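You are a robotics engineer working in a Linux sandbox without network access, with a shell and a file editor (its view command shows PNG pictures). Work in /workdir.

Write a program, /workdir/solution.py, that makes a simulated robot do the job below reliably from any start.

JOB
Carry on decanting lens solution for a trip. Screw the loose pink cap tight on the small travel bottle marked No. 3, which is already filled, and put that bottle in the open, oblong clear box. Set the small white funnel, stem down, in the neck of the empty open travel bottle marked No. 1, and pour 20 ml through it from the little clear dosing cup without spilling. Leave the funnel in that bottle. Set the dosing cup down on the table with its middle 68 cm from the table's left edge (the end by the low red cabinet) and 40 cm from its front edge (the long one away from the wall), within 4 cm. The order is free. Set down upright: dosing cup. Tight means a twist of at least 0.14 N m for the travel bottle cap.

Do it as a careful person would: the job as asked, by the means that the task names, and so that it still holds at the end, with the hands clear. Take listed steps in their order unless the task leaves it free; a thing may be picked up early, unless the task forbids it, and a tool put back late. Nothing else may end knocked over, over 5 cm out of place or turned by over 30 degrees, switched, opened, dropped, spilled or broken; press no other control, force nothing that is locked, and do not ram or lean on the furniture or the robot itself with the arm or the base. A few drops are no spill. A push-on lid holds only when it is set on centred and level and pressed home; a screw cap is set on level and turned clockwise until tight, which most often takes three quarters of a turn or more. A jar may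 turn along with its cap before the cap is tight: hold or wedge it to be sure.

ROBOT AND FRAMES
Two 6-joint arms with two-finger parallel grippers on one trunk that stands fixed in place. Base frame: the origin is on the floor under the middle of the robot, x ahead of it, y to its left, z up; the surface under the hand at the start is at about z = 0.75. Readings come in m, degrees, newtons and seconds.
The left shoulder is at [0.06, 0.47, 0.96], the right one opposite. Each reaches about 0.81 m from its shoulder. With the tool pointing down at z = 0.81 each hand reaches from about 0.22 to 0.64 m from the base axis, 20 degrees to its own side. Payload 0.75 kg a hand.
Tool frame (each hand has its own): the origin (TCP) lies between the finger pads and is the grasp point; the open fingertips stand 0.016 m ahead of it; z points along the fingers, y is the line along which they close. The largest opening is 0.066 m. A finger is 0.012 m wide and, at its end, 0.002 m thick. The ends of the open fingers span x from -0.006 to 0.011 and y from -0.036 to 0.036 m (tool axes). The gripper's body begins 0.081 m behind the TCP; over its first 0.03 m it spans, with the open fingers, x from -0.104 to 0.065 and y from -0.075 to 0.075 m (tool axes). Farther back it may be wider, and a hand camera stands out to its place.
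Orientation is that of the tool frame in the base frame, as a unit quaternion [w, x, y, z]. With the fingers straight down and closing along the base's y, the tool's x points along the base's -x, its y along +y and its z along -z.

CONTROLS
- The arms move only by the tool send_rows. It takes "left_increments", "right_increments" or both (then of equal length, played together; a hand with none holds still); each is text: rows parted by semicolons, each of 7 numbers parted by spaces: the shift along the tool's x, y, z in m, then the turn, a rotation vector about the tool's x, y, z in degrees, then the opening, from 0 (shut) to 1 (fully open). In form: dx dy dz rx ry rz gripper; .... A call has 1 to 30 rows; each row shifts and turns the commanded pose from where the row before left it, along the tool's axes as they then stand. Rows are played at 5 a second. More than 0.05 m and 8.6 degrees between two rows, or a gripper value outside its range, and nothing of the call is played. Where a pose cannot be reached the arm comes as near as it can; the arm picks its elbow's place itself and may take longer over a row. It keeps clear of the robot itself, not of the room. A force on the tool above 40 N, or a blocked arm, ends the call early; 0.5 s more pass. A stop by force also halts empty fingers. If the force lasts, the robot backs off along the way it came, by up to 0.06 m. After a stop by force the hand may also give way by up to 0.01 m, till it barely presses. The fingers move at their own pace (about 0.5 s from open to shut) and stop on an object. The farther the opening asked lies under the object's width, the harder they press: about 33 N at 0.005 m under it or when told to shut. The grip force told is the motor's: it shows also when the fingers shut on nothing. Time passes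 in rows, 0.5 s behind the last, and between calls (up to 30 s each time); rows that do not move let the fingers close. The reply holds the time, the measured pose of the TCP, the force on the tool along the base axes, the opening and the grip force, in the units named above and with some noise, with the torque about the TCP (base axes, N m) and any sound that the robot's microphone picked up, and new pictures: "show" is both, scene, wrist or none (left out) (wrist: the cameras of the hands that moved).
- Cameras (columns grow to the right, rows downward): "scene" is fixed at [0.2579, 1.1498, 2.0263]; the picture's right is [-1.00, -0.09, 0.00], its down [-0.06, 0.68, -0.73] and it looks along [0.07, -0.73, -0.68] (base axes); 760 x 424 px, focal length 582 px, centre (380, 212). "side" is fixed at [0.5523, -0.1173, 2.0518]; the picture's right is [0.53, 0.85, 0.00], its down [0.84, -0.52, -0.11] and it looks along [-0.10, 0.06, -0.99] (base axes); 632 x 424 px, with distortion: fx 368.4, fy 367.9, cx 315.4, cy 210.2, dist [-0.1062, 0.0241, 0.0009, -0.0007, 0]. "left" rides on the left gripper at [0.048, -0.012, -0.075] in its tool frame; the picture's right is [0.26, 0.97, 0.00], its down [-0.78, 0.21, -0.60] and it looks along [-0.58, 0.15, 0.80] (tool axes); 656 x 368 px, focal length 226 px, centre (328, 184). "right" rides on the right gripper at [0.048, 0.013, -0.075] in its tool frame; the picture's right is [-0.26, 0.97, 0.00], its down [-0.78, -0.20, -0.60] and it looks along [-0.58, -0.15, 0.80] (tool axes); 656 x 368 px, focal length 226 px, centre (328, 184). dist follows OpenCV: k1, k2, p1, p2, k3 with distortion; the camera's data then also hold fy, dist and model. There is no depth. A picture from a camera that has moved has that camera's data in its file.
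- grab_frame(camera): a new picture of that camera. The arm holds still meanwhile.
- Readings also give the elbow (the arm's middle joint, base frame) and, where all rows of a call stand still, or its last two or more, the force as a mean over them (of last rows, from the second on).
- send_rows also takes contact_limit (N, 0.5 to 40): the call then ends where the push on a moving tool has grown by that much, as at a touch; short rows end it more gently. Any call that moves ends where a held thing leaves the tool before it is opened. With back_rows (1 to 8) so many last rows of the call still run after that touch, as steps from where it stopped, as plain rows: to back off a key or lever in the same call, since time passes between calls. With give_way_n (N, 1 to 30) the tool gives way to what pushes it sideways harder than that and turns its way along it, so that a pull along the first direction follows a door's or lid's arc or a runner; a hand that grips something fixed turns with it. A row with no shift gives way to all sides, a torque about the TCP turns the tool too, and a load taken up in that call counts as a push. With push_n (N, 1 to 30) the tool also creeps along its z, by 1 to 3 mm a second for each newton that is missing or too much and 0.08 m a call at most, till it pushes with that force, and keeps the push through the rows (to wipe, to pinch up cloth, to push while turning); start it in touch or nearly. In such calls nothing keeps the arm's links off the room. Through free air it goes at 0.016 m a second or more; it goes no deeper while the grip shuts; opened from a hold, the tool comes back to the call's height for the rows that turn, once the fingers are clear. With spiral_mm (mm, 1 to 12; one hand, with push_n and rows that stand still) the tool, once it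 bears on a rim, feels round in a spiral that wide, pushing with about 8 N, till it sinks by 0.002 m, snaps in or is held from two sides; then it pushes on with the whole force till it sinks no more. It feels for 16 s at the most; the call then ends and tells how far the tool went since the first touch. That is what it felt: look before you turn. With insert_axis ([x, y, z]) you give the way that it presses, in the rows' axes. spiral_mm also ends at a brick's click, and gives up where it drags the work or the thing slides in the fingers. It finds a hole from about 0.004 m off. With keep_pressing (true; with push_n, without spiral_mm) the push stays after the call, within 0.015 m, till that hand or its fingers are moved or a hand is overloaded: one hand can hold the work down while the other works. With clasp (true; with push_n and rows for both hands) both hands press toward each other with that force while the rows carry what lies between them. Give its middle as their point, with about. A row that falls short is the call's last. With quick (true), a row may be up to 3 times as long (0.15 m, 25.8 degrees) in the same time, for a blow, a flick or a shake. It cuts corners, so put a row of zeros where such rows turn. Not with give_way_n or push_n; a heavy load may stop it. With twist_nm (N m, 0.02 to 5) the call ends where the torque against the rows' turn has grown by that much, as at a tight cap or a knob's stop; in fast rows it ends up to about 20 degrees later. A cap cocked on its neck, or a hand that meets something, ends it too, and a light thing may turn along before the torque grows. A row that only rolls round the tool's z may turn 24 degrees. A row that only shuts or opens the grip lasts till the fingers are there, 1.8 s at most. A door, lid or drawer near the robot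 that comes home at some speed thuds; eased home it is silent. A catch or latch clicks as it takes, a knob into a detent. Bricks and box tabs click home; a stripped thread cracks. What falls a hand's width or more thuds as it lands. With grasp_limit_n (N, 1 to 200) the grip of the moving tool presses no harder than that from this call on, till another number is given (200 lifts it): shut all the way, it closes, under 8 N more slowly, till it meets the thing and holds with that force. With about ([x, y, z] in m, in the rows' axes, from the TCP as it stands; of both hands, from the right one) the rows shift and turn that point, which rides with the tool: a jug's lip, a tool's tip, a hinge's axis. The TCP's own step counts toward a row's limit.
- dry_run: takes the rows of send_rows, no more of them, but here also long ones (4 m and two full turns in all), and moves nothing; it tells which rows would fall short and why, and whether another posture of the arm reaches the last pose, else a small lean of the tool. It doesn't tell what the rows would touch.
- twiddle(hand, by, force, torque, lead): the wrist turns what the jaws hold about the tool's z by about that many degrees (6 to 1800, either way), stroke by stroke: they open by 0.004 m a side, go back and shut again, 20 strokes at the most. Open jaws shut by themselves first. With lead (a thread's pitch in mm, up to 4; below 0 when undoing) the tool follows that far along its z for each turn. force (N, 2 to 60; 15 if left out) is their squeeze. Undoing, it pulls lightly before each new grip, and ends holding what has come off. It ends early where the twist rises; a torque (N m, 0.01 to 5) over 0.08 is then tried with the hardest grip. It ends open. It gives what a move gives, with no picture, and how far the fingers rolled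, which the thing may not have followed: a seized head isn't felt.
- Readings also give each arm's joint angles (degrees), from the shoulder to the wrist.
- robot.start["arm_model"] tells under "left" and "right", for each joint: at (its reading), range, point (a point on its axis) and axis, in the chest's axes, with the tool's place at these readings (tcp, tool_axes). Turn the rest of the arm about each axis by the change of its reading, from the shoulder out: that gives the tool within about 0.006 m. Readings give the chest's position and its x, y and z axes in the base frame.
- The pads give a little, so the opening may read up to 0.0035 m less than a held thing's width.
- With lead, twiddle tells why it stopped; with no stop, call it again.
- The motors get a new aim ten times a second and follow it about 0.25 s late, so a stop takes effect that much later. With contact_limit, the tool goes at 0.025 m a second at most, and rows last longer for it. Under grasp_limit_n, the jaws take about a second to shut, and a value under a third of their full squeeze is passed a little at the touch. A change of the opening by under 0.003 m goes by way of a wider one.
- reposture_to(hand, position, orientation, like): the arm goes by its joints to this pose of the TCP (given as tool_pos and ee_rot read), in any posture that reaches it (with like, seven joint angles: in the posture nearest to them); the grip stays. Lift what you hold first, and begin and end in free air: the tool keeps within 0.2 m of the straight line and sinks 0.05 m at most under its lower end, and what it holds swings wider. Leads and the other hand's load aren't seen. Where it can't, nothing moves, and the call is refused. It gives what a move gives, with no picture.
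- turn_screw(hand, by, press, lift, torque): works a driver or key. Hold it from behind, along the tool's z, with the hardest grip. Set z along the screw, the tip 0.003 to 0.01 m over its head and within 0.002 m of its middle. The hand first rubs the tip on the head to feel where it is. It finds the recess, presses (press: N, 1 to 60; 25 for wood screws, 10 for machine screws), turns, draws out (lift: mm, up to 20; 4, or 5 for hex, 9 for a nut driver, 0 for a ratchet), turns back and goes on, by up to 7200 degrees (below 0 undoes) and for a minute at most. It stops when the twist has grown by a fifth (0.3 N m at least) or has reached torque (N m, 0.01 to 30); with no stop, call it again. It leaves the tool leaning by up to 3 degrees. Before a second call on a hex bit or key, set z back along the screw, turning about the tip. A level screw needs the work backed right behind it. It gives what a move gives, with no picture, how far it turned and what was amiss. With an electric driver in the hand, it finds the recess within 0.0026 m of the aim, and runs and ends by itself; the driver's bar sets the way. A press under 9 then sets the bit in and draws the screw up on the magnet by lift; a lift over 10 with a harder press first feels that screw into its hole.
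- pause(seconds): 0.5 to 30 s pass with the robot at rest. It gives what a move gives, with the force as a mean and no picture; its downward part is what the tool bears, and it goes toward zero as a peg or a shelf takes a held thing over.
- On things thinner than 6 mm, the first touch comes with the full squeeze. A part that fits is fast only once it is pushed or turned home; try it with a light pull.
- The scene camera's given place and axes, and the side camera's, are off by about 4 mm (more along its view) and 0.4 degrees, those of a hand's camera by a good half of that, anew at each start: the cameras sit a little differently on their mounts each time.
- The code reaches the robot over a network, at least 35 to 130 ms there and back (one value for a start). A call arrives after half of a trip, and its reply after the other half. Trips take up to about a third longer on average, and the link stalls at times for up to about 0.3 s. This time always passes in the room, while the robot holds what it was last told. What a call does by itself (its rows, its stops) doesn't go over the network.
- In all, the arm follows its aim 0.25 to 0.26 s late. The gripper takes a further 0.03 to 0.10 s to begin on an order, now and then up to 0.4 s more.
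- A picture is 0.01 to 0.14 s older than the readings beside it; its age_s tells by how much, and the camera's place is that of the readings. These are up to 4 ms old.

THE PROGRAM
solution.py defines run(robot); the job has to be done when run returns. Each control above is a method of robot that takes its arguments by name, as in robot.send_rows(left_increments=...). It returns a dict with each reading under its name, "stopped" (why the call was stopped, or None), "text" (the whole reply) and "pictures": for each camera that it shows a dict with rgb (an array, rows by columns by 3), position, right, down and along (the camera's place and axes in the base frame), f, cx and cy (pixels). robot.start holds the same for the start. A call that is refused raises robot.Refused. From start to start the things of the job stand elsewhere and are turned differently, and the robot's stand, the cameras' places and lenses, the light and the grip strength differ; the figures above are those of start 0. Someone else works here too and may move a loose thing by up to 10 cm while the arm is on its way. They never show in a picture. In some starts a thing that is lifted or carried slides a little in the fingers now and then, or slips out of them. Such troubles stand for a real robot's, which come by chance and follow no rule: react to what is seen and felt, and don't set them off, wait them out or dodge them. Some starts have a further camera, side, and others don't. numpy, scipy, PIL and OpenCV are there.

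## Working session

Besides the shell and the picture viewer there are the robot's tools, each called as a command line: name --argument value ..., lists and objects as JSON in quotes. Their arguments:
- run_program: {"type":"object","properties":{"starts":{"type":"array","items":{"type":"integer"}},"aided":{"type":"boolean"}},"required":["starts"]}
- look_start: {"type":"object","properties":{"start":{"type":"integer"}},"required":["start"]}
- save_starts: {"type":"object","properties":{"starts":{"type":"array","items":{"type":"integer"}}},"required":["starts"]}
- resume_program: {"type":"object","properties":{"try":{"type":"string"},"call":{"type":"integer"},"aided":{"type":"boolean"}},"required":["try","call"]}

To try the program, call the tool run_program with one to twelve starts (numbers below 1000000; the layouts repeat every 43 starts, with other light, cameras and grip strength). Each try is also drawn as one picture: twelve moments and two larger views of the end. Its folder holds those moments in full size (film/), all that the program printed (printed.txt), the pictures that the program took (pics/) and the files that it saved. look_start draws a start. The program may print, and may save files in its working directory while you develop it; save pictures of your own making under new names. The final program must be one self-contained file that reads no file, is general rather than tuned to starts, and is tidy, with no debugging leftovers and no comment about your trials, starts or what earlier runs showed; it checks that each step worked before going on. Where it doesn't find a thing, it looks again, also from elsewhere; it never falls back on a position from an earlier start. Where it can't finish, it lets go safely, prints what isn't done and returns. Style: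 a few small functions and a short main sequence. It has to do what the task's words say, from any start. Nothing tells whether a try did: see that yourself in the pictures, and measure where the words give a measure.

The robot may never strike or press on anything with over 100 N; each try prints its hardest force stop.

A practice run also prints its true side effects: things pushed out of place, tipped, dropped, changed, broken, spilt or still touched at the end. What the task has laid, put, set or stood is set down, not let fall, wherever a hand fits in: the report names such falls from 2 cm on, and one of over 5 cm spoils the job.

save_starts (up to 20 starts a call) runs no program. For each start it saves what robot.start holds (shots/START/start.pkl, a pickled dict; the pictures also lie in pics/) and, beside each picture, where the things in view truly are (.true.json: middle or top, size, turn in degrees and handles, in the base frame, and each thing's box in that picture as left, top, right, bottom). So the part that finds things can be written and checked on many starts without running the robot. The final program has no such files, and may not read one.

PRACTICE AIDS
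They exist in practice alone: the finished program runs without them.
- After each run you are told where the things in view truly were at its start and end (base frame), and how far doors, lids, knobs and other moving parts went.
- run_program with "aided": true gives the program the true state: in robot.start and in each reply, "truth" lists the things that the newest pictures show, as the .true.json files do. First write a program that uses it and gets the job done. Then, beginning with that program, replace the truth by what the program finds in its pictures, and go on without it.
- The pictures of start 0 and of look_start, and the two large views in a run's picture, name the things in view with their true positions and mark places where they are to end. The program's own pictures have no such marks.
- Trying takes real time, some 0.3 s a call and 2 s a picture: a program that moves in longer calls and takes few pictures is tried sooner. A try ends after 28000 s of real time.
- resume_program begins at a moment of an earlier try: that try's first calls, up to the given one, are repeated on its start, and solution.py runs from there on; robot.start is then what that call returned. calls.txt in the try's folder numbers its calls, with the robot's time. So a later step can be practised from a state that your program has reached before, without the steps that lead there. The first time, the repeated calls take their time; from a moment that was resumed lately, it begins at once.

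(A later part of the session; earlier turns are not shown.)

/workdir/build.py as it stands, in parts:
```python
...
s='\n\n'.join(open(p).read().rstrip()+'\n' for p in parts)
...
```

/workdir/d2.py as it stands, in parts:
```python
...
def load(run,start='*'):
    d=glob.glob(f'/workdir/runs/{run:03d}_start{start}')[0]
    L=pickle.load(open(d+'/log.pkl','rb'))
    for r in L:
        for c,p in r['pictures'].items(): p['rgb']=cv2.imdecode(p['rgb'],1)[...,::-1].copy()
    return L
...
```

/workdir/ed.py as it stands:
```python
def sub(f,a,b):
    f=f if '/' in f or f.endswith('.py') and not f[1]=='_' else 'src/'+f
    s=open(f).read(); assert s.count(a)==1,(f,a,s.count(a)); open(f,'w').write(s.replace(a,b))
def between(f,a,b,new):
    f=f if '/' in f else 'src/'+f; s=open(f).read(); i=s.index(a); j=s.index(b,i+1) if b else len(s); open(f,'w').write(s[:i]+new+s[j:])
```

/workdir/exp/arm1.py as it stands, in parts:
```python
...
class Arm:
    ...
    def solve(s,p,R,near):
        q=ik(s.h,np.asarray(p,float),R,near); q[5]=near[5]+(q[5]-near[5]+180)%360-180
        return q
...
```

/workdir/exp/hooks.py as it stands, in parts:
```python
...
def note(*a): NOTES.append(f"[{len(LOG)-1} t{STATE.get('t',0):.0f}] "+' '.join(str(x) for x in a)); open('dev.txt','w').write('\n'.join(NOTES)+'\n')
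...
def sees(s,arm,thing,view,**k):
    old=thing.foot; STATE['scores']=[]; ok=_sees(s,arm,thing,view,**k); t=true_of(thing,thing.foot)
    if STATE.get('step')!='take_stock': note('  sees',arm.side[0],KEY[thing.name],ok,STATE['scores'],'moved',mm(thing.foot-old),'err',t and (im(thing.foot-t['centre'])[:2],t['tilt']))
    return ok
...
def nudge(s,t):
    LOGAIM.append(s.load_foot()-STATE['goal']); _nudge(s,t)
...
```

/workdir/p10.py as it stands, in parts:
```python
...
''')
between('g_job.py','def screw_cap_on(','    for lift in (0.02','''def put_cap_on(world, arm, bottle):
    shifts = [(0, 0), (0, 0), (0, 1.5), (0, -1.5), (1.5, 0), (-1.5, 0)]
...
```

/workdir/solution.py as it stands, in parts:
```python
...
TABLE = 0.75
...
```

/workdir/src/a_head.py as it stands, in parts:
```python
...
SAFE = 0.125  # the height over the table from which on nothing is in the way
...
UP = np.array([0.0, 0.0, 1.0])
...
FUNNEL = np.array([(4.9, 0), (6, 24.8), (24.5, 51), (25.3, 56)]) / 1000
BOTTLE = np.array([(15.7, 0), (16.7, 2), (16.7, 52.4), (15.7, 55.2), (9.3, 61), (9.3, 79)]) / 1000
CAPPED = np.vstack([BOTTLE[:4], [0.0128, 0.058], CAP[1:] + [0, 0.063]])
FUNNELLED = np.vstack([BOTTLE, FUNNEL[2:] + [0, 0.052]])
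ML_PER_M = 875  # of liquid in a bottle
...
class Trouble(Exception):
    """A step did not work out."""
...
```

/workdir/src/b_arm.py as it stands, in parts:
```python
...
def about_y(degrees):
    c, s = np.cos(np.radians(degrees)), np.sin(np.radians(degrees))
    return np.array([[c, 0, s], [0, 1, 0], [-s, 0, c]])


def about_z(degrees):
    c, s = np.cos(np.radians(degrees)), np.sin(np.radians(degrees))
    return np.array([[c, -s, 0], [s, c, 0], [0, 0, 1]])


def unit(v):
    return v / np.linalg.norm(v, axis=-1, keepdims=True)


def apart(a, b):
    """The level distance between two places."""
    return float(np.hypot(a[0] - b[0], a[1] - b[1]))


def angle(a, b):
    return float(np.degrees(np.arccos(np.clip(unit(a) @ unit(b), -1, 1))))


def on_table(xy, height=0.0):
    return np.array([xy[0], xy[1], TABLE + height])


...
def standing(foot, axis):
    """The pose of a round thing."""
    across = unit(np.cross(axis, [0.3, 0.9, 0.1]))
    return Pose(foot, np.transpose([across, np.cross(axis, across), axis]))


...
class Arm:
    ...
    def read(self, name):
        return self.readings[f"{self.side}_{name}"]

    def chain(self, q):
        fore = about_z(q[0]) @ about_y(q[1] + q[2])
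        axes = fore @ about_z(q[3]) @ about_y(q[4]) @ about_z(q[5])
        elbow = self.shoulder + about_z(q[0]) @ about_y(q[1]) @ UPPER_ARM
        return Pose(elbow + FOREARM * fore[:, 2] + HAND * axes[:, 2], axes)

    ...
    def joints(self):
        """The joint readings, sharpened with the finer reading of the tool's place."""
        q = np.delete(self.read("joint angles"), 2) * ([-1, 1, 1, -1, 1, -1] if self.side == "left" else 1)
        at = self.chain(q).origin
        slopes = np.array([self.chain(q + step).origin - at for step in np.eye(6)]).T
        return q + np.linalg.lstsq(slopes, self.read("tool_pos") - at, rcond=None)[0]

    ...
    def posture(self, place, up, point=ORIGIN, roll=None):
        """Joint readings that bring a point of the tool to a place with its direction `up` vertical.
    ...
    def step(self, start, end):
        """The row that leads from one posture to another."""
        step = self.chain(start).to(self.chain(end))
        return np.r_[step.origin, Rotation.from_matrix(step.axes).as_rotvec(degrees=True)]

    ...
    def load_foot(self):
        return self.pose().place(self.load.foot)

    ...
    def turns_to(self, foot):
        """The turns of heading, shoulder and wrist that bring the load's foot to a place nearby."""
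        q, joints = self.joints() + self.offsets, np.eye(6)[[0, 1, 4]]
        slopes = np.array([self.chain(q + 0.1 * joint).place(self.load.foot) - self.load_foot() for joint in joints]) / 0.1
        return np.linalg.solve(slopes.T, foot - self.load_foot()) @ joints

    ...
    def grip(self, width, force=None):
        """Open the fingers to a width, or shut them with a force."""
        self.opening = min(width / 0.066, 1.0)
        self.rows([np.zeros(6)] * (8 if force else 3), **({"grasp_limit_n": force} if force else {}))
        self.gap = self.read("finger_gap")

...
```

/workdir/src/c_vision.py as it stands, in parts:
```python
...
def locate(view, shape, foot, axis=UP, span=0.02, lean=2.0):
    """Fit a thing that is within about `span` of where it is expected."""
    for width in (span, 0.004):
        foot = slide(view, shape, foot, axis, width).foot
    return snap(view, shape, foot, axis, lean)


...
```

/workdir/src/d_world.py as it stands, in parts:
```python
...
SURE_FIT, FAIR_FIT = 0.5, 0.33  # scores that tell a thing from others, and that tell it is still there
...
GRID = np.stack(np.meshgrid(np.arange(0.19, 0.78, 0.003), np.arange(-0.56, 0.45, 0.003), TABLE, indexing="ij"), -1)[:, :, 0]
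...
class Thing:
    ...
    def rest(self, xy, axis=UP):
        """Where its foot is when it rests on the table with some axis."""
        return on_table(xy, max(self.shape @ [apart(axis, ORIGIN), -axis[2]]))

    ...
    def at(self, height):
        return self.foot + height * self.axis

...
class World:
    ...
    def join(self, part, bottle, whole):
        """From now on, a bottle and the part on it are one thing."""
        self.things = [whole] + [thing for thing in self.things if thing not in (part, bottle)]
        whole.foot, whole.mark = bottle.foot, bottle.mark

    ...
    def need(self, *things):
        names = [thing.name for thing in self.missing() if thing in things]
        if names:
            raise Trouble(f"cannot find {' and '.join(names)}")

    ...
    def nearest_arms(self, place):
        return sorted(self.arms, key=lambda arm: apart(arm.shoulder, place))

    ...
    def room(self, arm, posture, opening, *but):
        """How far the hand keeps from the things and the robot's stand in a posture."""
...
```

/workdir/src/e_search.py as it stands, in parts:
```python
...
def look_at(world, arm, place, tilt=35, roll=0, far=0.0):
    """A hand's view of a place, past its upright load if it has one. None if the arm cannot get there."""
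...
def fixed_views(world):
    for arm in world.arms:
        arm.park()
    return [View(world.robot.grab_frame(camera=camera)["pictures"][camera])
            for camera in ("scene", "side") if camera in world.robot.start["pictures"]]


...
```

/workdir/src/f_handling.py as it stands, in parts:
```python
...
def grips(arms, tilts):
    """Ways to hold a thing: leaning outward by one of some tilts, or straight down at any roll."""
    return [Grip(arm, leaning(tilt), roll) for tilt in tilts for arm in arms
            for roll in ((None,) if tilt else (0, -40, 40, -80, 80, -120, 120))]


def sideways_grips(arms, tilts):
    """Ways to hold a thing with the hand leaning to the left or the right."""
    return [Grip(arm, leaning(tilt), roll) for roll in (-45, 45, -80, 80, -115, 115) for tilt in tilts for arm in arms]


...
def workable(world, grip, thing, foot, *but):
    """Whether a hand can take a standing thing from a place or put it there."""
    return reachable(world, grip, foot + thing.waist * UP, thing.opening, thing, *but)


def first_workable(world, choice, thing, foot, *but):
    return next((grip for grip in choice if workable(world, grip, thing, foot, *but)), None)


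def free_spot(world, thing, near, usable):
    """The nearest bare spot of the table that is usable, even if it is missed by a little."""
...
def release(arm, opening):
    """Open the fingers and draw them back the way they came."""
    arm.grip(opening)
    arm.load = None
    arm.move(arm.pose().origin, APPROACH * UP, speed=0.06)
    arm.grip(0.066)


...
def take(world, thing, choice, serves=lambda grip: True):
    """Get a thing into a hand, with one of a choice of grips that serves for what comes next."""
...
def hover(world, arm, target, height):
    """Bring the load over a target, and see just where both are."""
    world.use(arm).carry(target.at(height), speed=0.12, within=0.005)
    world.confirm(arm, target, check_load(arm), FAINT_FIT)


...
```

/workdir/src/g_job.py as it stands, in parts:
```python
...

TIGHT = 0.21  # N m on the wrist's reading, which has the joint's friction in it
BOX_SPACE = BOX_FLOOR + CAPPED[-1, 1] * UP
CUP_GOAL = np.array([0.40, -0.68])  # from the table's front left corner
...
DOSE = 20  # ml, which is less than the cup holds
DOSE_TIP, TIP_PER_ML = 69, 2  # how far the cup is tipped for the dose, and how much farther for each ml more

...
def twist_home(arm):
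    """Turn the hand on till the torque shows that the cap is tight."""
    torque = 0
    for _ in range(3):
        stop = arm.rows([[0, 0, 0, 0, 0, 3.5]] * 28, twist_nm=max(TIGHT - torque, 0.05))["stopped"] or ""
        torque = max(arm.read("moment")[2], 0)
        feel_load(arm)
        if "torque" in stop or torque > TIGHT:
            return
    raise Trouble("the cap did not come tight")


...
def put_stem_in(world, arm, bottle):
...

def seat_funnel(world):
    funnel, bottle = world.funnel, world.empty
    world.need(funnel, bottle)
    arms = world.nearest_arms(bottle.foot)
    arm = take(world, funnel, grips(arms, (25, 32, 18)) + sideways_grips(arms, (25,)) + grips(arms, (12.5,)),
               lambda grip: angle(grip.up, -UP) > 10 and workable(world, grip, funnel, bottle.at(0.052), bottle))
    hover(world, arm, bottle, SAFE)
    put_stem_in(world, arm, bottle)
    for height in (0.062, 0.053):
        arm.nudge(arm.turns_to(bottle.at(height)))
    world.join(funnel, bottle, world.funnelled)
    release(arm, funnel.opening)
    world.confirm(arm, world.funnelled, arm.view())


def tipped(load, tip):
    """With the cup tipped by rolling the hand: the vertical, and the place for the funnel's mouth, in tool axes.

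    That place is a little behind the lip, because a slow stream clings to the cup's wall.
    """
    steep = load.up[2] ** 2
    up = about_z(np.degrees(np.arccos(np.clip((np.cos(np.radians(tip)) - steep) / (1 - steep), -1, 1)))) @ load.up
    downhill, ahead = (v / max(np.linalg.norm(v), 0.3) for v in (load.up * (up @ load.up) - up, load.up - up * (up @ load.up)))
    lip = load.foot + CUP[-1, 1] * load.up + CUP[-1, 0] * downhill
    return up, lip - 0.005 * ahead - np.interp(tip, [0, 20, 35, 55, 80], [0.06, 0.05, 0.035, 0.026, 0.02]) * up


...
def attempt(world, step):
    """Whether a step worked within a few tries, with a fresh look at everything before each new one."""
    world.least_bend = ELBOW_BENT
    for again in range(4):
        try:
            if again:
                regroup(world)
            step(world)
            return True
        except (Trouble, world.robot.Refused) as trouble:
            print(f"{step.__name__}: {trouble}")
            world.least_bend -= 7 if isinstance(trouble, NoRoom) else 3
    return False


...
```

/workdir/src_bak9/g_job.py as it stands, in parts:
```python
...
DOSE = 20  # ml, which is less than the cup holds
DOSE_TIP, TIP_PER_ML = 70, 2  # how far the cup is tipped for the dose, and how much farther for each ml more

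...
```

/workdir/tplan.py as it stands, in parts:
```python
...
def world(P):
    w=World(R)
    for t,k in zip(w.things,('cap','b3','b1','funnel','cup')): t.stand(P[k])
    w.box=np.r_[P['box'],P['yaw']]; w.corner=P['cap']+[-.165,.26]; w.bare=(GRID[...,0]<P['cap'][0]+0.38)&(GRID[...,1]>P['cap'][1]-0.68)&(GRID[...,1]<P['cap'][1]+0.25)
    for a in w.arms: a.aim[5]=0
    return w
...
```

```bash
cd /workdir && cp -r src src_bak10 && python3 - <<'EOF'
from ed import *
sub('g_job.py','TIGHT = 0.21  # N m on the wrist\'s reading, which has the joint\'s friction in it\n','TIGHT, WRIST_FRICTION = 0.21, 0.07  # N m: the twist for the cap, with a margin, and what the wrist reads beyond it\n')
sub('g_job.py','torque = max(arm.read("moment")[2], 0)','torque = max(arm.read("moment")[2] - WRIST_FRICTION, 0)')
sub('g_job.py','DOSE_TIP, TIP_PER_ML = 69, 2','DOSE_TIP, TIP_PER_ML = 70, 2')
between('g_job.py','def seat_funnel(world):','def tipped(','''def sees_funnel_seated(world, arm):
    whole = world.funnelled
    view = look_at(world, arm, whole.at(whole.height / 2), 25)
    return world.sees(arm, whole, view) and locate(view, FUNNEL, whole.at(SEATED), span=0.006).score > FAIR_FIT


def seat_funnel(world):
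    funnel, bottle, whole = world.funnel, world.empty, world.funnelled
    if whole not in world.things:
        world.need(funnel, bottle)
        arms = world.nearest_arms(bottle.foot)
        arm = take(world, funnel, grips(arms, (25, 32, 18)) + sideways_grips(arms, (25,)) + grips(arms, (12.5,)),
                   lambda grip: angle(grip.up, -UP) > 10 and workable(world, grip, funnel, bottle.at(SEATED), bottle))
        hover(world, arm, bottle, SAFE)
        put_stem_in(world, arm, bottle)
        for above in (0.01, 0.001):
            arm.nudge(arm.turns_to(bottle.at(SEATED + above)))
        world.join(funnel, bottle, whole)
        release(arm, funnel.opening)
    if whole.foot is None or not any(sees_funnel_seated(world, arm) for arm in world.nearest_arms(whole.foot)):
        world.things = [funnel, bottle] + [thing for thing in world.things if thing is not whole]
        raise Trouble("the funnel is not in the bottle")


''')
sub('a_head.py','FUNNELLED = np.vstack([BOTTLE, FUNNEL[2:] + [0, 0.052]])','SEATED = 0.052  # the height of the funnel\'s foot when it sits in a bottle\nFUNNELLED = np.vstack([BOTTLE, FUNNEL[2:] + [0, SEATED]])')
sub('g_job.py','except (Trouble, world.robot.Refused) as trouble:','except (Trouble, ValueError, world.robot.Refused) as trouble:')
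EOF
cat >> exp/hooks.py <<'EOF'
_sfs=sees_funnel_seated
def sees_funnel_seated(w,arm):
    ok=_sfs(w,arm); note('  seated',arm.side[0],ok,STATE['scores']); return ok
EOF
awk 'length>125{print FILENAME": "FNR": "length}' src/*.py; python3 build.py common hooks; cat exp/common.py | cut -c1-160 | head -20; cat summ.sh
```

```text
src/d_world.py: 152: 129
src/e_search.py: 131: 129
src/f_handling.py: 63: 137
src/g_job.py: 122: 128
src/g_job.py: 163: 127
1671 lines
NAMES=dict(cap=('travel bottle cap',0),b3=('travel bottle',0),b1=('travel bottle',1),funnel=('small funnel',0),cup=('dosing cup',0),box=('travel box',0))
def st(arm,tag,*names):
    ts=[truth(*NAMES[n]) for n in names]
    say(tag,arm.side[0],'tcp',mm(arm.pose().origin),'q',np.round(arm.joints()),'F',arm.read('wrist_force'),'M',arm.read('moment'),'gap',arm.read('finger_gap'),a
for d in runs/$1_start*; do f=$d/dev.txt; echo "${d#runs/} doses: $(grep ' dose ' $f | awk '{printf $NF" "}') tips: $(grep 'tip_cup' $f | awk '{printf $NF" "}') pink: $(grep ' pink ' $f | awk '{printf $NF" "}') goes cap/funnel: $(sed '/tighten_cap/,$d' $f | grep -c ' home ')/$(sed -n '/seat_funnel/,$p' $f | grep -c ' home ') twist: $(grep 'torque' $f | grep -o 'q5 [-0-9]*' | tr '\n' ' ') $(grep TROUBLE $f | cut -c1-70 | tr '\n' ';')"; done
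```

```bash
cd /workdir && awk 'length>120{print FILENAME": "FNR": "length": "$0}' src/*.py | cut -c1-220
```

```text
src/b_arm.py: 183: 121:         lengths = [max(*np.linalg.norm(self.step(p, q).reshape(2, 3), axis=1) * [1, 0.0065], 0.006 * np.abs(p - q).max())
src/b_arm.py: 264: 123:         slopes = np.array([self.chain(q + 0.1 * joint).place(self.load.foot) - self.load_foot() for joint in joints]) / 0.1
src/c_vision.py: 63: 121:         rings = [standing(foot, axis).place(np.c_[np.cos(turns), np.sin(turns), np.ones(24)] * [r + 0.001, r + 0.001, z])
src/d_world.py: 5: 124: GRID = np.stack(np.meshgrid(np.arange(0.19, 0.78, 0.003), np.arange(-0.56, 0.45, 0.003), TABLE, indexing="ij"), -1)[:, :, 0]
src/d_world.py: 140: 121:         by_size, by_height = (0.0007 + 0.035 * ray @ ray) / fit.score, 0.0015 / unit(ray)[2]  # doubts about its distance
src/d_world.py: 152: 129:         fits = (locate(view, thing.shape, thing.foot, thing.axis, width, 2 + thing.tilt / 10) for width in {0.006, span} if view)
src/e_search.py: 8: 122:     slipped = max((locate(view, thing.shape, tool.place(about_y(swing) @ foot), tool.axes @ about_y(swing) @ up, 0.008, 6)
src/e_search.py: 131: 129:         fits = [(locate(view, thing.shape, thing.rest(place - 0.6 * thing.height * axis, axis), axis, span, 3 + tilt / 6), thing)
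src/e_search.py: 208: 121:         for view in filter(None, [look_at(world, arm, on_table(middle), tilt, far=far)] if tilt else fixed_views(world)):
src/f_handling.py: 45: 123:     return all(world.room(arm, arm.posture(place, up, back * UP, roll), opening, *but) > 0.005 for place, back in stations)
src/f_handling.py: 63: 137:         if all(apart(spot, xy) > 0.12 for xy in lost) and all(usable(spot + about_z(turn) @ [0.01, 0, 0]) for turn in (0, 90, 180, 270)):
src/f_handling.py: 131: 124:         spot = free_spot(world, thing, thing.foot, lambda spot: usable(spot) and first_workable(world, choice, thing, spot))
src/f_handling.py: 203: 122:     The camera tells the neck's direction better than its distance, which follows from the height at which the rim is met.
src/g_job.py: 122: 128:     shifts = [(0.4, 0.2), (0.4, 0.2), (0.8, 0.2), (0, 0.3), (1, 0), (0.4, 0.7), (-0.3, 0), (0.4, -0.4), (1.3, 0.3), (-0.3, 0.8)]
src/g_job.py: 163: 127:     downhill, ahead = (v / max(np.linalg.norm(v), 0.3) for v in (load.up * (up @ load.up) - up, load.up - up * (up @ load.up)))
```

```bash
cd /workdir && python3 - <<'EOF'
from ed import *
sub('b_arm.py','''        lengths = [max(*np.linalg.norm(self.step(p, q).reshape(2, 3), axis=1) * [1, 0.0065], 0.006 * np.abs(p - q).max())
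                   for p, q in zip(aims, aims[1:])]''','''        lengths = [max(*np.linalg.norm(self.step(p, q).reshape(2, 3), axis=1) * [1, 0.0065],
                       0.006 * np.abs(p - q).max()) for p, q in zip(aims, aims[1:])]''')
sub('b_arm.py','''        q, joints = self.joints() + self.offsets, np.eye(6)[[0, 1, 4]]
        slopes = np.array([self.chain(q + 0.1 * joint).place(self.load.foot) - self.load_foot() for joint in joints]) / 0.1
        return np.linalg.solve(slopes.T, foot - self.load_foot()) @ joints''','''        q, joints, now = self.joints() + self.offsets, np.eye(6)[[0, 1, 4]], self.load_foot()
        slopes = np.array([self.chain(q + 0.1 * joint).place(self.load.foot) - now for joint in joints]) / 0.1
        return np.linalg.solve(slopes.T, foot - now) @ joints''')
sub('c_vision.py','''        rings = [standing(foot, axis).place(np.c_[np.cos(turns), np.sin(turns), np.ones(24)] * [r + 0.001, r + 0.001, z])
                 for r, z in shape]''','''        ring = np.c_[np.cos(turns), np.sin(turns), np.ones(24)]
        rings = [standing(foot, axis).place(ring * [r + 0.001, r + 0.001, z]) for r, z in shape]''')
sub('d_world.py','''GRID = np.stack(np.meshgrid(np.arange(0.19, 0.78, 0.003), np.arange(-0.56, 0.45, 0.003), TABLE, indexing="ij"), -1)[:, :, 0]''',
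'''GRID = np.array([[(x, y, TABLE) for y in np.arange(-0.56, 0.45, 0.003)] for x in np.arange(0.19, 0.78, 0.003)])''')
sub('d_world.py','''        by_size, by_height = (0.0007 + 0.035 * ray @ ray) / fit.score, 0.0015 / unit(ray)[2]  # doubts about its distance
''','''        by_size = (0.0007 + 0.035 * ray @ ray) / fit.score  # the doubt about its distance, going by its size
        by_height = 0.0015 / unit(ray)[2]  # and going by its known height
''')
sub('d_world.py','''        fits = (locate(view, thing.shape, thing.foot, thing.axis, width, 2 + thing.tilt / 10) for width in {0.006, span} if view)
''','''        fits = (locate(view, thing.shape, thing.foot, thing.axis, width, 2 + thing.tilt / 10)
                for width in {0.006, span} if view)
''')
sub('e_search.py','''    slipped = max((locate(view, thing.shape, tool.place(about_y(swing) @ foot), tool.axes @ about_y(swing) @ up, 0.008, 6)
                   for swing in (0, -12, 12, -24, 24)), key=lambda fit: fit.score)''','''    slipped = max((locate(view, thing.shape, tool.place(swing @ foot), tool.axes @ swing @ up, 0.008, 6)
                   for swing in map(about_y, (0, -12, 12, -24, 24))), key=lambda fit: fit.score)''')
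sub('e_search.py','''        fits = [(locate(view, thing.shape, thing.rest(place - 0.6 * thing.height * axis, axis), axis, span, 3 + tilt / 6), thing)
                for thing in wanted for axis in axes]''','''        guesses = [(thing, thing.rest(place - 0.6 * thing.height * axis, axis), axis)
                   for thing in wanted for axis in axes]
        fits = [(locate(view, thing.shape, foot, axis, span, 3 + tilt / 6), thing) for thing, foot, axis in guesses]''')
sub('e_search.py','''        for view in filter(None, [look_at(world, arm, on_table(middle), tilt, far=far)] if tilt else fixed_views(world)):
''','''        views = [look_at(world, arm, on_table(middle), tilt, far=far)] if tilt else fixed_views(world)
        for view in filter(None, views):
''')
sub('f_handling.py','''    return all(world.room(arm, arm.posture(place, up, back * UP, roll), opening, *but) > 0.005 for place, back in stations)''',
'''    return all(world.room(arm, arm.posture(place, up, back * UP, roll), opening, *but) > 0.005
               for place, back in stations)''')
sub('f_handling.py','''        if all(apart(spot, xy) > 0.12 for xy in lost) and all(usable(spot + about_z(turn) @ [0.01, 0, 0]) for turn in (0, 90, 180, 270)):
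''','''        misses = (spot + about_z(turn) @ [0.01, 0, 0] for turn in (0, 90, 180, 270))
        if all(apart(spot, xy) > 0.12 for xy in lost) and all(map(usable, misses)):
''')
sub('f_handling.py','''        spot = free_spot(world, thing, thing.foot, lambda spot: usable(spot) and first_workable(world, choice, thing, spot))
''','''        spot = free_spot(world, thing, thing.foot,
                         lambda spot: usable(spot) and first_workable(world, choice, thing, spot))
''')
sub('f_handling.py','''    The camera tells the neck's direction better than its distance, which follows from the height at which the rim is met.''',
'''    The camera tells the neck's direction better than its distance. That follows from where the rim is met.''')
sub('g_job.py','''    shifts = [(0.4, 0.2), (0.4, 0.2), (0.8, 0.2), (0, 0.3), (1, 0), (0.4, 0.7), (-0.3, 0), (0.4, -0.4), (1.3, 0.3), (-0.3, 0.8)]''',
'''    shifts = [(0.4, 0.2), (0.4, 0.2), (0.8, 0.2), (0, 0.3), (1, 0),
              (0.4, 0.7), (-0.3, 0), (0.4, -0.4), (1.3, 0.3), (-0.3, 0.8)]''')
sub('g_job.py','''    downhill, ahead = (v / max(np.linalg.norm(v), 0.3) for v in (load.up * (up @ load.up) - up, load.up - up * (up @ load.up)))''',
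'''    downhill, ahead = (v / max(np.linalg.norm(v), 0.3)
                       for v in (load.up * (up @ load.up) - up, load.up - up * (up @ load.up)))''')
EOF
awk 'length>120{print FILENAME": "FNR": "length}' src/*.py; python3 build.py final; python3 -c "
import solution as s, numpy as np
G=np.stack(np.meshgrid(np.arange(0.19, 0.78, 0.003), np.arange(-0.56, 0.45, 0.003), s.TABLE, indexing='ij'), -1)[:, :, 0]
print(G.shape,s.GRID.shape,np.abs(G-s.GRID).max())"; python3 -m pyflakes solution.py 2>&1 | head; python3 build.py common hooks
```

```text
1500 lines
(197, 337, 3) (197, 337, 3) 0.0
python3.13: No module named pyflakes
1680 lines
```

run_program --starts '[47,48,49,55,57,58,60,61,62,63,64,67]' --aided true

```text
start 47: the program ran to its end; ended at 843 s after 445 calls; force stops 0; side effects: none; picture: runs/065_start47/film.png
truly, at the start (base frame, m): travel bottle middle [0.421, 0.036, 0.79], turned -6.0 degrees; travel box middle [0.611, 0.094, 0.78], turned -60.0 degrees; small funnel middle [0.342, 0.0, 0.778], turned -30.0 degrees; travel bottle middle [0.289, 0.073, 0.79], turned 78.0 degrees; dosing cup middle [0.381, -0.372, 0.771], turned -173.0 degrees; table top [0.565, -0.02, 0.75], turned -90.0 degrees; travel bottle cap middle [0.28, 0.19, 0.761], turned -90.0 degrees
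truly, at the end (base frame, m): travel bottle middle [0.595, 0.119, 0.794], turned -87.0 degrees; travel box middle [0.611, 0.094, 0.78], turned -60.0 degrees; small funnel middle [0.289, 0.074, 0.833], turned -39.0 degrees; travel bottle middle [0.289, 0.074, 0.79], turned 81.0 degrees; dosing cup middle [0.515, -0.232, 0.771], turned -163.0 degrees; table top [0.565, -0.02, 0.75], turned -90.0 degrees; microfibre cloth middle [0.493, -0.592, 0.753], its own corners [[0.404, -0.51, 0.753], [0.411, -0.676, 0.753], [0.577, -0.672, 0.753], [0.571, -0.506, 0.753]], 100% lying open; lens case cap middle [0.646, -0.525, 0.783], turned -90.0 degrees
truly, parts that move: lens solution bottle flip lid turns from 0 (shut) to 150 (open) degrees: -0 at the start, -0 to -0 on the way, -0 at the end; kitchen scale tare button slides from 0 (shut) to 2 (open) mm: -0 at the start, -0 to -0 on the way, -0 at the end

start 48: the program ran to its end; ended at 754 s after 337 calls; force stops 0; side effects: none; picture: runs/065_start48/film.png
truly, at the start (base frame, m): travel bottle middle [0.365, 0.043, 0.79], turned -173.0 degrees; travel box middle [0.594, 0.005, 0.78], turned 81.0 degrees; small funnel middle [0.285, 0.02, 0.778], turned -159.0 degrees; travel bottle middle [0.302, -0.207, 0.79], turned 29.0 degrees; dosing cup middle [0.395, -0.254, 0.771], turned -73.0 degrees; table top [0.565, -0.07, 0.75], turned -90.0 degrees; travel bottle cap middle [0.28, 0.14, 0.761], turned -90.0 degrees
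truly, at the end (base frame, m): travel bottle middle [0.603, 0.032, 0.794], turned 42.0 degrees; travel box middle [0.594, 0.005, 0.78], turned 81.0 degrees; small funnel middle [0.301, -0.208, 0.833], turned -179.0 degrees; travel bottle middle [0.301, -0.208, 0.79], turned 31.0 degrees; dosing cup middle [0.514, -0.28, 0.771], turned -82.0 degrees; table top [0.565, -0.07, 0.75], turned -90.0 degrees; microfibre cloth middle [0.493, -0.642, 0.753], its own corners [[0.404, -0.56, 0.753], [0.41, -0.726, 0.753], [0.577, -0.722, 0.753], [0.571, -0.556, 0.753]], 100% lying open; lens case cap middle [0.665, -0.593, 0.783], turned -90.0 degrees
truly, parts that move: lens solution bottle flip lid turns from 0 (shut) to 150 (open) degrees: -0 at the start, -0 to -0 on the way, -0 at the end

start 49: the program ran to its end; ended at 780 s after 405 calls; force stops 0; side effects: none; picture: runs/065_start49/film.png
truly, at the start (base frame, m): travel bottle middle [0.428, 0.036, 0.79], turned -136.0 degrees; travel box middle [0.537, 0.054, 0.78], turned -78.0 degrees; small funnel middle [0.288, 0.025, 0.778], turned 84.0 degrees; travel bottle middle [0.477, -0.16, 0.79], turned 128.0 degrees; dosing cup middle [0.455, -0.365, 0.771], turned -180.0 degrees; table top [0.615, -0.02, 0.75], turned -90.0 degrees; travel bottle cap middle [0.33, 0.19, 0.761], turned -90.0 degrees
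truly, at the end (base frame, m): travel bottle middle [0.53, 0.083, 0.794], turned 150.0 degrees; travel box middle [0.535, 0.055, 0.78], turned -78.0 degrees; small funnel middle [0.476, -0.16, 0.833], turned 68.0 degrees; travel bottle middle [0.476, -0.16, 0.79], turned 128.0 degrees; dosing cup middle [0.579, -0.234, 0.771], turned -172.0 degrees; table top [0.615, -0.02, 0.75], turned -90.0 degrees; microfibre cloth middle [0.543, -0.592, 0.753], its own corners [[0.454, -0.51, 0.753], [0.461, -0.676, 0.753], [0.627, -0.672, 0.753], [0.621, -0.506, 0.753]], 100% lying open
truly, parts that move: kitchen scale tare button slides from 0 (shut) to 2 (open) mm: -0 at the start, -0 to -0 on the way, -0 at the end; lens solution bottle flip lid turns from 0 (shut) to 150 (open) degrees: -0 at the start, -0 to -0 on the way, -0 at the end

start 55: the program ran to its end; ended at 769 s after 344 calls; force stops 0; side effects: none; picture: runs/065_start55/film.png
truly, at the start (base frame, m): travel bottle middle [0.451, 0.183, 0.79], turned -176.0 degrees; travel box middle [0.555, -0.003, 0.78], turned 45.0 degrees; small funnel middle [0.239, 0.111, 0.778], turned 13.0 degrees; travel bottle middle [0.285, -0.069, 0.79], turned -46.0 degrees; dosing cup middle [0.497, -0.313, 0.771], turned 36.0 degrees; table top [0.565, -0.02, 0.75], turned -90.0 degrees; travel bottle cap middle [0.28, 0.19, 0.761], turned -90.0 degrees
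truly, at the end (base frame, m): travel bottle middle [0.554, -0.005, 0.794], turned 76.0 degrees; travel box middle [0.555, -0.003, 0.78], turned 45.0 degrees; small funnel middle [0.284, -0.069, 0.833], turned 14.0 degrees; travel bottle middle [0.284, -0.069, 0.79], turned -46.0 degrees; dosing cup middle [0.509, -0.234, 0.771], turned 43.0 degrees; table top [0.565, -0.02, 0.75], turned -90.0 degrees; microfibre cloth middle [0.493, -0.592, 0.753], its own corners [[0.404, -0.51, 0.753], [0.411, -0.676, 0.753], [0.577, -0.672, 0.753], [0.571, -0.506, 0.753]], 100% lying open; lens case cap middle [0.665, -0.559, 0.783], turned -90.0 degrees
truly, parts that move: lens solution bottle flip lid turns from 0 (shut) to 150 (open) degrees: -0 at the start, -0 to -0 on the way, -0 at the end; kitchen scale tare button slides from 0 (shut) to 2 (open) mm: -0 at the start, -0 to -0 on the way, -0 at the end

start 57: the program ran to its end; ended at 700 s after 293 calls; force stops 0; side effects: none; picture: runs/065_start57/film.png
truly, at the start (base frame, m): travel bottle middle [0.48, 0.196, 0.79], turned -27.0 degrees; travel box middle [0.564, -0.031, 0.78], turned 173.0 degrees; small funnel middle [0.246, 0.143, 0.778], turned -168.0 degrees; travel bottle middle [0.332, 0.091, 0.79], turned -86.0 degrees; dosing cup middle [0.526, -0.225, 0.771], turned -12.0 degrees; table top [0.665, 0.03, 0.75], turned -90.0 degrees; travel bottle cap middle [0.38, 0.24, 0.761], turned -90.0 degrees
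truly, at the end (base frame, m): travel bottle middle [0.533, -0.027, 0.794], turned -118.0 degrees; travel box middle [0.563, -0.029, 0.78], turned 174.0 degrees; small funnel middle [0.332, 0.091, 0.833], turned -176.0 degrees; travel bottle middle [0.332, 0.091, 0.79], turned -86.0 degrees; dosing cup middle [0.624, -0.186, 0.771], turned -13.0 degrees; table top [0.665, 0.03, 0.75], turned -90.0 degrees; microfibre cloth middle [0.593, -0.542, 0.753], its own corners [[0.504, -0.46, 0.753], [0.51, -0.626, 0.753], [0.677, -0.622, 0.753], [0.671, -0.456, 0.753]], 100% lying open
truly, parts that move: kitchen scale tare button slides from 0 (shut) to 2 (open) mm: -0 at the start, -0 to -0 on the way, -0 at the end

start 58: the program ran to its end; ended at 703 s after 310 calls; force stops 0; side effects: none; picture: runs/065_start58/film.png
truly, at the start (base frame, m): travel bottle middle [0.467, 0.322, 0.79], turned 68.0 degrees; travel box middle [0.63, 0.125, 0.78], turned -77.0 degrees; small funnel middle [0.269, 0.092, 0.778], turned -95.0 degrees; travel bottle middle [0.419, 0.129, 0.79], turned 94.0 degrees; dosing cup middle [0.419, -0.327, 0.771], turned 127.0 degrees; table top [0.615, 0.03, 0.75], turned -90.0 degrees; travel bottle cap middle [0.33, 0.24, 0.761], turned -90.0 degrees
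truly, at the end (base frame, m): travel bottle middle [0.621, 0.152, 0.794], turned -53.0 degrees; travel box middle [0.629, 0.125, 0.78], turned -77.0 degrees; small funnel middle [0.419, 0.129, 0.833], turned -85.0 degrees; travel bottle middle [0.419, 0.129, 0.79], turned 95.0 degrees; dosing cup middle [0.565, -0.18, 0.771], turned 135.0 degrees; table top [0.615, 0.03, 0.75], turned -90.0 degrees; microfibre cloth middle [0.543, -0.542, 0.753], its own corners [[0.454, -0.46, 0.753], [0.461, -0.626, 0.753], [0.627, -0.622, 0.753], [0.621, -0.456, 0.753]], 100% lying open; lens case cap middle [0.683, -0.475, 0.783], turned -90.0 degrees; kitchen scale middle [0.533, -0.755, 0.759], turned -90.0 degrees
truly, parts that move: lens solution bottle flip lid turns from 0 (shut) to 150 (open) degrees: -0 at the start, -0 to -0 on the way, -0 at the end; kitchen scale tare button slides from 0 (shut) to 2 (open) mm: -0 at the start, -0 to -0 on the way, -0 at the end

start 60: the program ran to its end; ended at 640 s after 272 calls; force stops 0; side effects: none; picture: runs/065_start60/film.png
truly, at the start (base frame, m): travel bottle middle [0.492, 0.195, 0.79], turned 52.0 degrees; travel box middle [0.596, 0.114, 0.78], turned -85.0 degrees; small funnel middle [0.271, 0.168, 0.778], turned 138.0 degrees; travel bottle middle [0.438, 0.004, 0.79], turned 44.0 degrees; dosing cup middle [0.485, -0.305, 0.771], turned 146.0 degrees; table top [0.615, 0.03, 0.75], turned -90.0 degrees; travel bottle cap middle [0.33, 0.24, 0.761], turned -90.0 degrees
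truly, at the end (base frame, m): travel bottle middle [0.598, 0.145, 0.794], turned -33.0 degrees; travel box middle [0.596, 0.114, 0.78], turned -85.0 degrees; small funnel middle [0.438, 0.004, 0.833], turned 133.0 degrees; travel bottle middle [0.438, 0.004, 0.79], turned 43.0 degrees; dosing cup middle [0.57, -0.184, 0.771], turned 160.0 degrees; table top [0.615, 0.03, 0.75], turned -90.0 degrees; microfibre cloth middle [0.543, -0.542, 0.753], its own corners [[0.454, -0.46, 0.753], [0.461, -0.626, 0.753], [0.627, -0.622, 0.753], [0.621, -0.456, 0.753]], 100% lying open
truly, parts that move: lens solution bottle flip lid turns from 0 (shut) to 150 (open) degrees: -0 at the start, -0 to -0 on the way, -0 at the end; kitchen scale tare button slides from 0 (shut) to 2 (open) mm: -0 at the start, -0 to -0 on the way, -0 at the end

start 61: the program ran to its end; ended at 914 s after 444 calls; force stops 0; side effects: none; picture: runs/065_start61/film.png
truly, at the start (base frame, m): travel bottle middle [0.513, 0.157, 0.79], turned 174.0 degrees; travel box middle [0.592, 0.048, 0.78], turned 165.0 degrees; small funnel middle [0.258, 0.005, 0.778], turned -138.0 degrees; travel bottle middle [0.429, -0.1, 0.79], turned -16.0 degrees; dosing cup middle [0.512, -0.345, 0.771], turned 72.0 degrees; table top [0.665, 0.03, 0.75], turned -90.0 degrees; travel bottle cap middle [0.38, 0.24, 0.761], turned -90.0 degrees
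truly, at the end (base frame, m): travel bottle middle [0.562, 0.054, 0.79], turned 85.0 degrees; travel box middle [0.579, 0.126, 0.78], turned 167.0 degrees; small funnel middle [0.429, -0.1, 0.833], turned -165.0 degrees; travel bottle middle [0.429, -0.1, 0.79], turned -15.0 degrees; dosing cup middle [0.619, -0.183, 0.771], turned 74.0 degrees; table top [0.665, 0.03, 0.75], turned -90.0 degrees; microfibre cloth middle [0.593, -0.542, 0.753], its own corners [[0.504, -0.46, 0.753], [0.511, -0.626, 0.753], [0.677, -0.622, 0.753], [0.671, -0.456, 0.753]], 100% lying open
truly, parts that move: lens solution bottle flip lid turns from 0 (shut) to 150 (open) degrees: -0 at the start, -0 to -0 on the way, -0 at the end
pack_bottle: the bottle is not in the box
pack_bottle: there is no room for the capped bottle
pack_bottle: there is no room for the capped bottle
pack_bottle: there is no room for the capped bottle
Not done: capping and packing bottle No. 3

start 62: the program ran to its end; ended at 683 s after 281 calls; force stops 0; side effects: none; picture: runs/065_start62/film.png
truly, at the start (base frame, m): travel bottle middle [0.469, 0.224, 0.79], turned 157.0 degrees; travel box middle [0.613, -0.114, 0.78], turned -48.0 degrees; small funnel middle [0.313, 0.105, 0.778], turned 55.0 degrees; travel bottle middle [0.47, -0.208, 0.79], turned -41.0 degrees; dosing cup middle [0.467, -0.418, 0.771], turned 82.0 degrees; table top [0.665, -0.07, 0.75], turned -90.0 degrees; travel bottle cap middle [0.38, 0.14, 0.761], turned -90.0 degrees
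truly, at the end (base frame, m): travel bottle middle [0.613, -0.112, 0.794], turned 11.0 degrees; travel box middle [0.613, -0.114, 0.78], turned -48.0 degrees; small funnel middle [0.469, -0.208, 0.833], turned 21.0 degrees; travel bottle middle [0.469, -0.208, 0.79], turned -39.0 degrees; dosing cup middle [0.617, -0.29, 0.771], turned 93.0 degrees; table top [0.665, -0.07, 0.75], turned -90.0 degrees; microfibre cloth middle [0.593, -0.642, 0.753], its own corners [[0.504, -0.56, 0.753], [0.511, -0.726, 0.753], [0.677, -0.722, 0.753], [0.671, -0.556, 0.753]], 100% lying open
truly, parts that move: lens solution bottle flip lid turns from 0 (shut) to 150 (open) degrees: -0 at the start, -0 to -0 on the way, -0 at the end

start 63: the program ran to its end; ended at 732 s after 332 calls; force stops 0; side effects: none; picture: runs/065_start63/film.png
truly, at the start (base frame, m): travel bottle middle [0.521, 0.151, 0.79], turned 142.0 degrees; travel box middle [0.65, 0.134, 0.78], turned 21.0 degrees; small funnel middle [0.332, 0.019, 0.778], turned 146.0 degrees; travel bottle middle [0.408, 0.06, 0.79], turned 85.0 degrees; dosing cup middle [0.555, -0.292, 0.771], turned -105.0 degrees; table top [0.615, 0.03, 0.75], turned -90.0 degrees; travel bottle cap middle [0.33, 0.24, 0.761], turned -90.0 degrees
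truly, at the end (base frame, m): travel bottle middle [0.651, 0.136, 0.794], turned 52.0 degrees; travel box middle [0.645, 0.138, 0.78], turned 24.0 degrees; small funnel middle [0.409, 0.059, 0.836], turned 152.0 degrees; travel bottle middle [0.409, 0.059, 0.79], turned 85.0 degrees; dosing cup middle [0.565, -0.18, 0.771], turned -100.0 degrees; table top [0.615, 0.03, 0.75], turned -90.0 degrees; microfibre cloth middle [0.543, -0.542, 0.753], its own corners [[0.454, -0.46, 0.753], [0.46, -0.626, 0.753], [0.627, -0.622, 0.753], [0.621, -0.456, 0.753]], 100% lying open
truly, parts that move: lens solution bottle flip lid turns from 0 (shut) to 150 (open) degrees: -0 at the start, -0 to -0 on the way, -0 at the end

start 64: the program ran to its end; ended at 698 s after 291 calls; force stops 0; side effects: none; picture: runs/065_start64/film.png
truly, at the start (base frame, m): travel bottle middle [0.513, 0.25, 0.79], turned -105.0 degrees; travel box middle [0.619, -0.052, 0.78], turned 107.0 degrees; small funnel middle [0.276, -0.041, 0.778], turned 5.0 degrees; travel bottle middle [0.356, -0.113, 0.79], turned -94.0 degrees; dosing cup middle [0.475, -0.338, 0.771], turned 56.0 degrees; table top [0.615, -0.02, 0.75], turned -90.0 degrees
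truly, at the end (base frame, m): travel bottle middle [0.623, -0.053, 0.794], turned 128.0 degrees; travel box middle [0.619, -0.052, 0.78], turned 107.0 degrees; small funnel middle [0.356, -0.113, 0.833], turned -4.0 degrees; travel bottle middle [0.356, -0.113, 0.79], turned -94.0 degrees; dosing cup middle [0.566, -0.229, 0.771], turned 64.0 degrees; table top [0.615, -0.02, 0.75], turned -90.0 degrees; microfibre cloth middle [0.543, -0.592, 0.753], its own corners [[0.454, -0.51, 0.753], [0.461, -0.676, 0.753], [0.627, -0.672, 0.753], [0.621, -0.506, 0.753]], 100% lying open
truly, parts that move: kitchen scale tare button slides from 0 (shut) to 2 (open) mm: -0 at the start, -0 to -0 on the way, -0 at the end; lens solution bottle flip lid turns from 0 (shut) to 150 (open) degrees: -0 at the start, -0 to -0 on the way, -0 at the end

start 67: the program ran to its end; ended at 682 s after 293 calls; force stops 0; side effects: none; picture: runs/065_start67/film.png
truly, at the start (base frame, m): travel bottle middle [0.559, 0.188, 0.79], turned -79.0 degrees; travel box middle [0.685, 0.115, 0.78], turned -114.0 degrees; small funnel middle [0.248, 0.092, 0.778], turned 11.0 degrees; travel bottle middle [0.33, -0.001, 0.79], turned -121.0 degrees; dosing cup middle [0.568, -0.11, 0.771], turned -21.0 degrees; table top [0.665, 0.03, 0.75], turned -90.0 degrees; travel bottle cap middle [0.38, 0.24, 0.761], turned -90.0 degrees
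truly, at the end (base frame, m): travel bottle middle [0.697, 0.141, 0.794], turned 175.0 degrees; travel box middle [0.685, 0.116, 0.78], turned -112.0 degrees; small funnel middle [0.33, -0.001, 0.833], turned -2.0 degrees; travel bottle middle [0.33, -0.001, 0.79], turned -122.0 degrees; dosing cup middle [0.621, -0.186, 0.771], turned -29.0 degrees; table top [0.665, 0.03, 0.75], turned -90.0 degrees; microfibre cloth middle [0.593, -0.542, 0.753], its own corners [[0.504, -0.46, 0.753], [0.511, -0.626, 0.753], [0.677, -0.622, 0.753], [0.671, -0.456, 0.753]], 100% lying open
truly, parts that move: lens solution bottle flip lid turns from 0 (shut) to 150 (open) degrees: -0 at the start, -0 to -0 on the way, -0 at the end
```

```bash
cd /workdir && bash summ.sh 065 | cut -c1-260; sed -n '/pack_bottle/,/free_cup/p' runs/065_start61/dev.txt | cut -c1-200 | head -70; grep -h seated runs/065_start*/dev.txt | cut -c1-80
```

```text
065_start47 doses: 0.0 21.5  tips: 70  pink: 0.112  goes cap/funnel: 1/7 twist: q5 -70  
065_start48 doses: 0.0 21.5  tips: 70  pink: 0.057  goes cap/funnel: 1/1 twist: q5 10  
065_start49 doses: 0.0 20.5  tips: 70  pink: 0.091  goes cap/funnel: 1/3 twist: q5 -74  
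065_start55 doses: 0.0 20.7  tips: 70  pink: 0.116  goes cap/funnel: 1/2 twist: q5 -64  
065_start57 doses: 0.0 20.3 21.2  tips: 70 72  pink: 0.082  goes cap/funnel: 1/1 twist: q5 -88  
065_start58 doses: 0.0 19.1 21.7  tips: 70 74  pink: 0.078  goes cap/funnel: 1/2 twist: q5 -56  
065_start60 doses: 0.0 21.2  tips: 70  pink: 0.069  goes cap/funnel: 1/1 twist: q5 -86  
065_start61 doses: 0.0 22.2  tips: 70  pink:  goes cap/funnel: 1/4 twist: q5 -81  [205 t482] TROUBLE the bottle is not in the box;[229 t538] TROUBLE there is no room for the capped bottle;[251 t590] TROUBLE there is no room for the capped bottle;[273 t643] TRO
065_start62 doses: 17.5 20.3 20.5  tips: 70 72  pink: 0.058  goes cap/funnel: 1/1 twist: q5 -47  
065_start63 doses: 0.0 21.7  tips: 70  pink: 0.054  goes cap/funnel: 1/4 twist: q5 -80  
065_start64 doses: 0.0 21.0  tips: 70  pink: 0.052  goes cap/funnel: 1/1 twist: q5 -77  
065_start67 doses: 0.0 21.5  tips: 70  pink: 0.061  goes cap/funnel: 1/1 twist: q5 -56  
[159 t384] pack_bottle 
[159 t384]   box l False False
[163 t396]   box r True (array([-4,  2]), 0)
[163 t396] set_down ('left', [475, 160, 750])
[168 t411]   load l b3 0.5 foot [ 0.6 -0.3 82.6] up [ 0.3 -0.  -0. ] gap 0.0248 true tilt 0 err [-4  1  2] z 26 rel 262
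[175 t426]   sees l b3 True [0.67] moved [ 1.   0.5 -0.4] err (array([-3,  2]), 0)
[175 t426] pick ('b3', 'left', 35, None)
[175 t426] close_in ('left', array([-0.57,  0.  , -0.82]), None)
[177 t429]   sees l b3 True [0.66] moved [-0.8 -0.3  0.1] err (array([-4,  1]), 0)
[180 t433]   sees l b3 True [0.66] moved [0.1 0.5 0.2] err (array([-4,  2]), 0)
[190 t452]   load l b3 0.24 foot [44.8  0.  66. ] up [0.  0.3 0. ] gap 0.0251 true tilt 3 err [-3  2  4] z 117 rel 261
[190 t452] set_down ('left', [559, 57, 752])
[193 t459]   load l b3 0.33 foot [44.8  0.  66. ] up [ 0.   0.1 -0. ] gap 0.0251 true tilt 2 err [-3  2  2] z 25 rel 262
[201 t472]   box l False False
[205 t482]   box r True (array([-4,  1]), 179)
[205 t482] TROUBLE the bottle is not in the box
[205 t482] regroup 
[211 t495]   sees l b3 True [0.64] moved [-1.1 -1.3 -0.7] err (array([-4,  2]), 0)
[215 t505]   sees r b1 True [0.65] moved [ 0.7 -0.8  0.3] err (array([-2,  1]), 0)
[219 t516]   sees l funnel True [0.87] moved [ 0.2 -0.3 -0.4] err (array([-2,  1]), 0)
[223 t526]   sees r cup True [0.78] moved [-0.1 -0.4 -0.7] err (array([0, 3]), 0)
[227 t536]   box l True (array([-2,  4]), 0)
[227 t536] find_missing []
[227 t536] pack_bottle 
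[229 t538]   box l True (array([-3,  4]), 0)
[229 t538] TROUBLE there is no room for the capped bottle
[229 t538] regroup 
[233 t547]   sees l b3 True [0.64] moved [0.1 0.1 0.2] err (array([-4,  2]), 0)
[237 t558]   sees r b1 True [0.66] moved [-0.4  0.1  0. ] err (array([-2,  1]), 0)
[241 t568]   sees l funnel True [0.88] moved [0.6 0.3 0. ] err (array([-2,  2]), 0)
[245 t579]   sees r cup True [0.78] moved [0.3 0.  0.1] err (array([0, 3]), 0)
[249 t588]   box l True (array([-1,  4]), 0)
[249 t588] find_missing []
[249 t588] pack_bottle 
[251 t590]   box l True (array([-2,  4]), 0)
[251 t590] TROUBLE there is no room for the capped bottle
[251 t590] regroup 
[255 t600]   sees l b3 True [0.65] moved [ 0.4 -0.2 -0. ] err (array([-3,  2]), 0)
[259 t610]   sees r b1 True [0.67] moved [0.4 0.2 0.1] err (array([-2,  2]), 0)
[263 t621]   sees l funnel True [0.87] moved [-0.3 -0.2 -0. ] err (array([-2,  2]), 0)
[267 t632]   sees r cup True [0.8] moved [-0.2  0.1  0.1] err (array([0, 3]), 0)
[271 t641]   box l True (array([-2,  4]), 0)
[271 t641] find_missing []
[271 t641] pack_bottle 
[273 t643]   box l True (array([-1,  4]), 0)
[273 t643] TROUBLE there is no room for the capped bottle
[273 t643] free_cup 
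[402 t715]   seated l True [0.68, 0.62]
[262 t571]   seated r True [0.59, 0.49]
[362 t666]   seated r True [0.67, 0.67]
[303 t654]   seated r True [0.7, 0.62]
[236 t524]   seated l True [0.61, 0.56]
[254 t528]   seated l True [0.56, 0.6]
[230 t522]   seated l True [0.6, 0.63]
[404 t804]   seated r True [0.64, 0.59]
[228 t520]   seated r True [0.54, 0.48]
[291 t612]   seated l True [0.59, 0.65]
[251 t588]   seated r True [0.67, 0.63]
[252 t567]   seated r True [0.68, 0.61]
```

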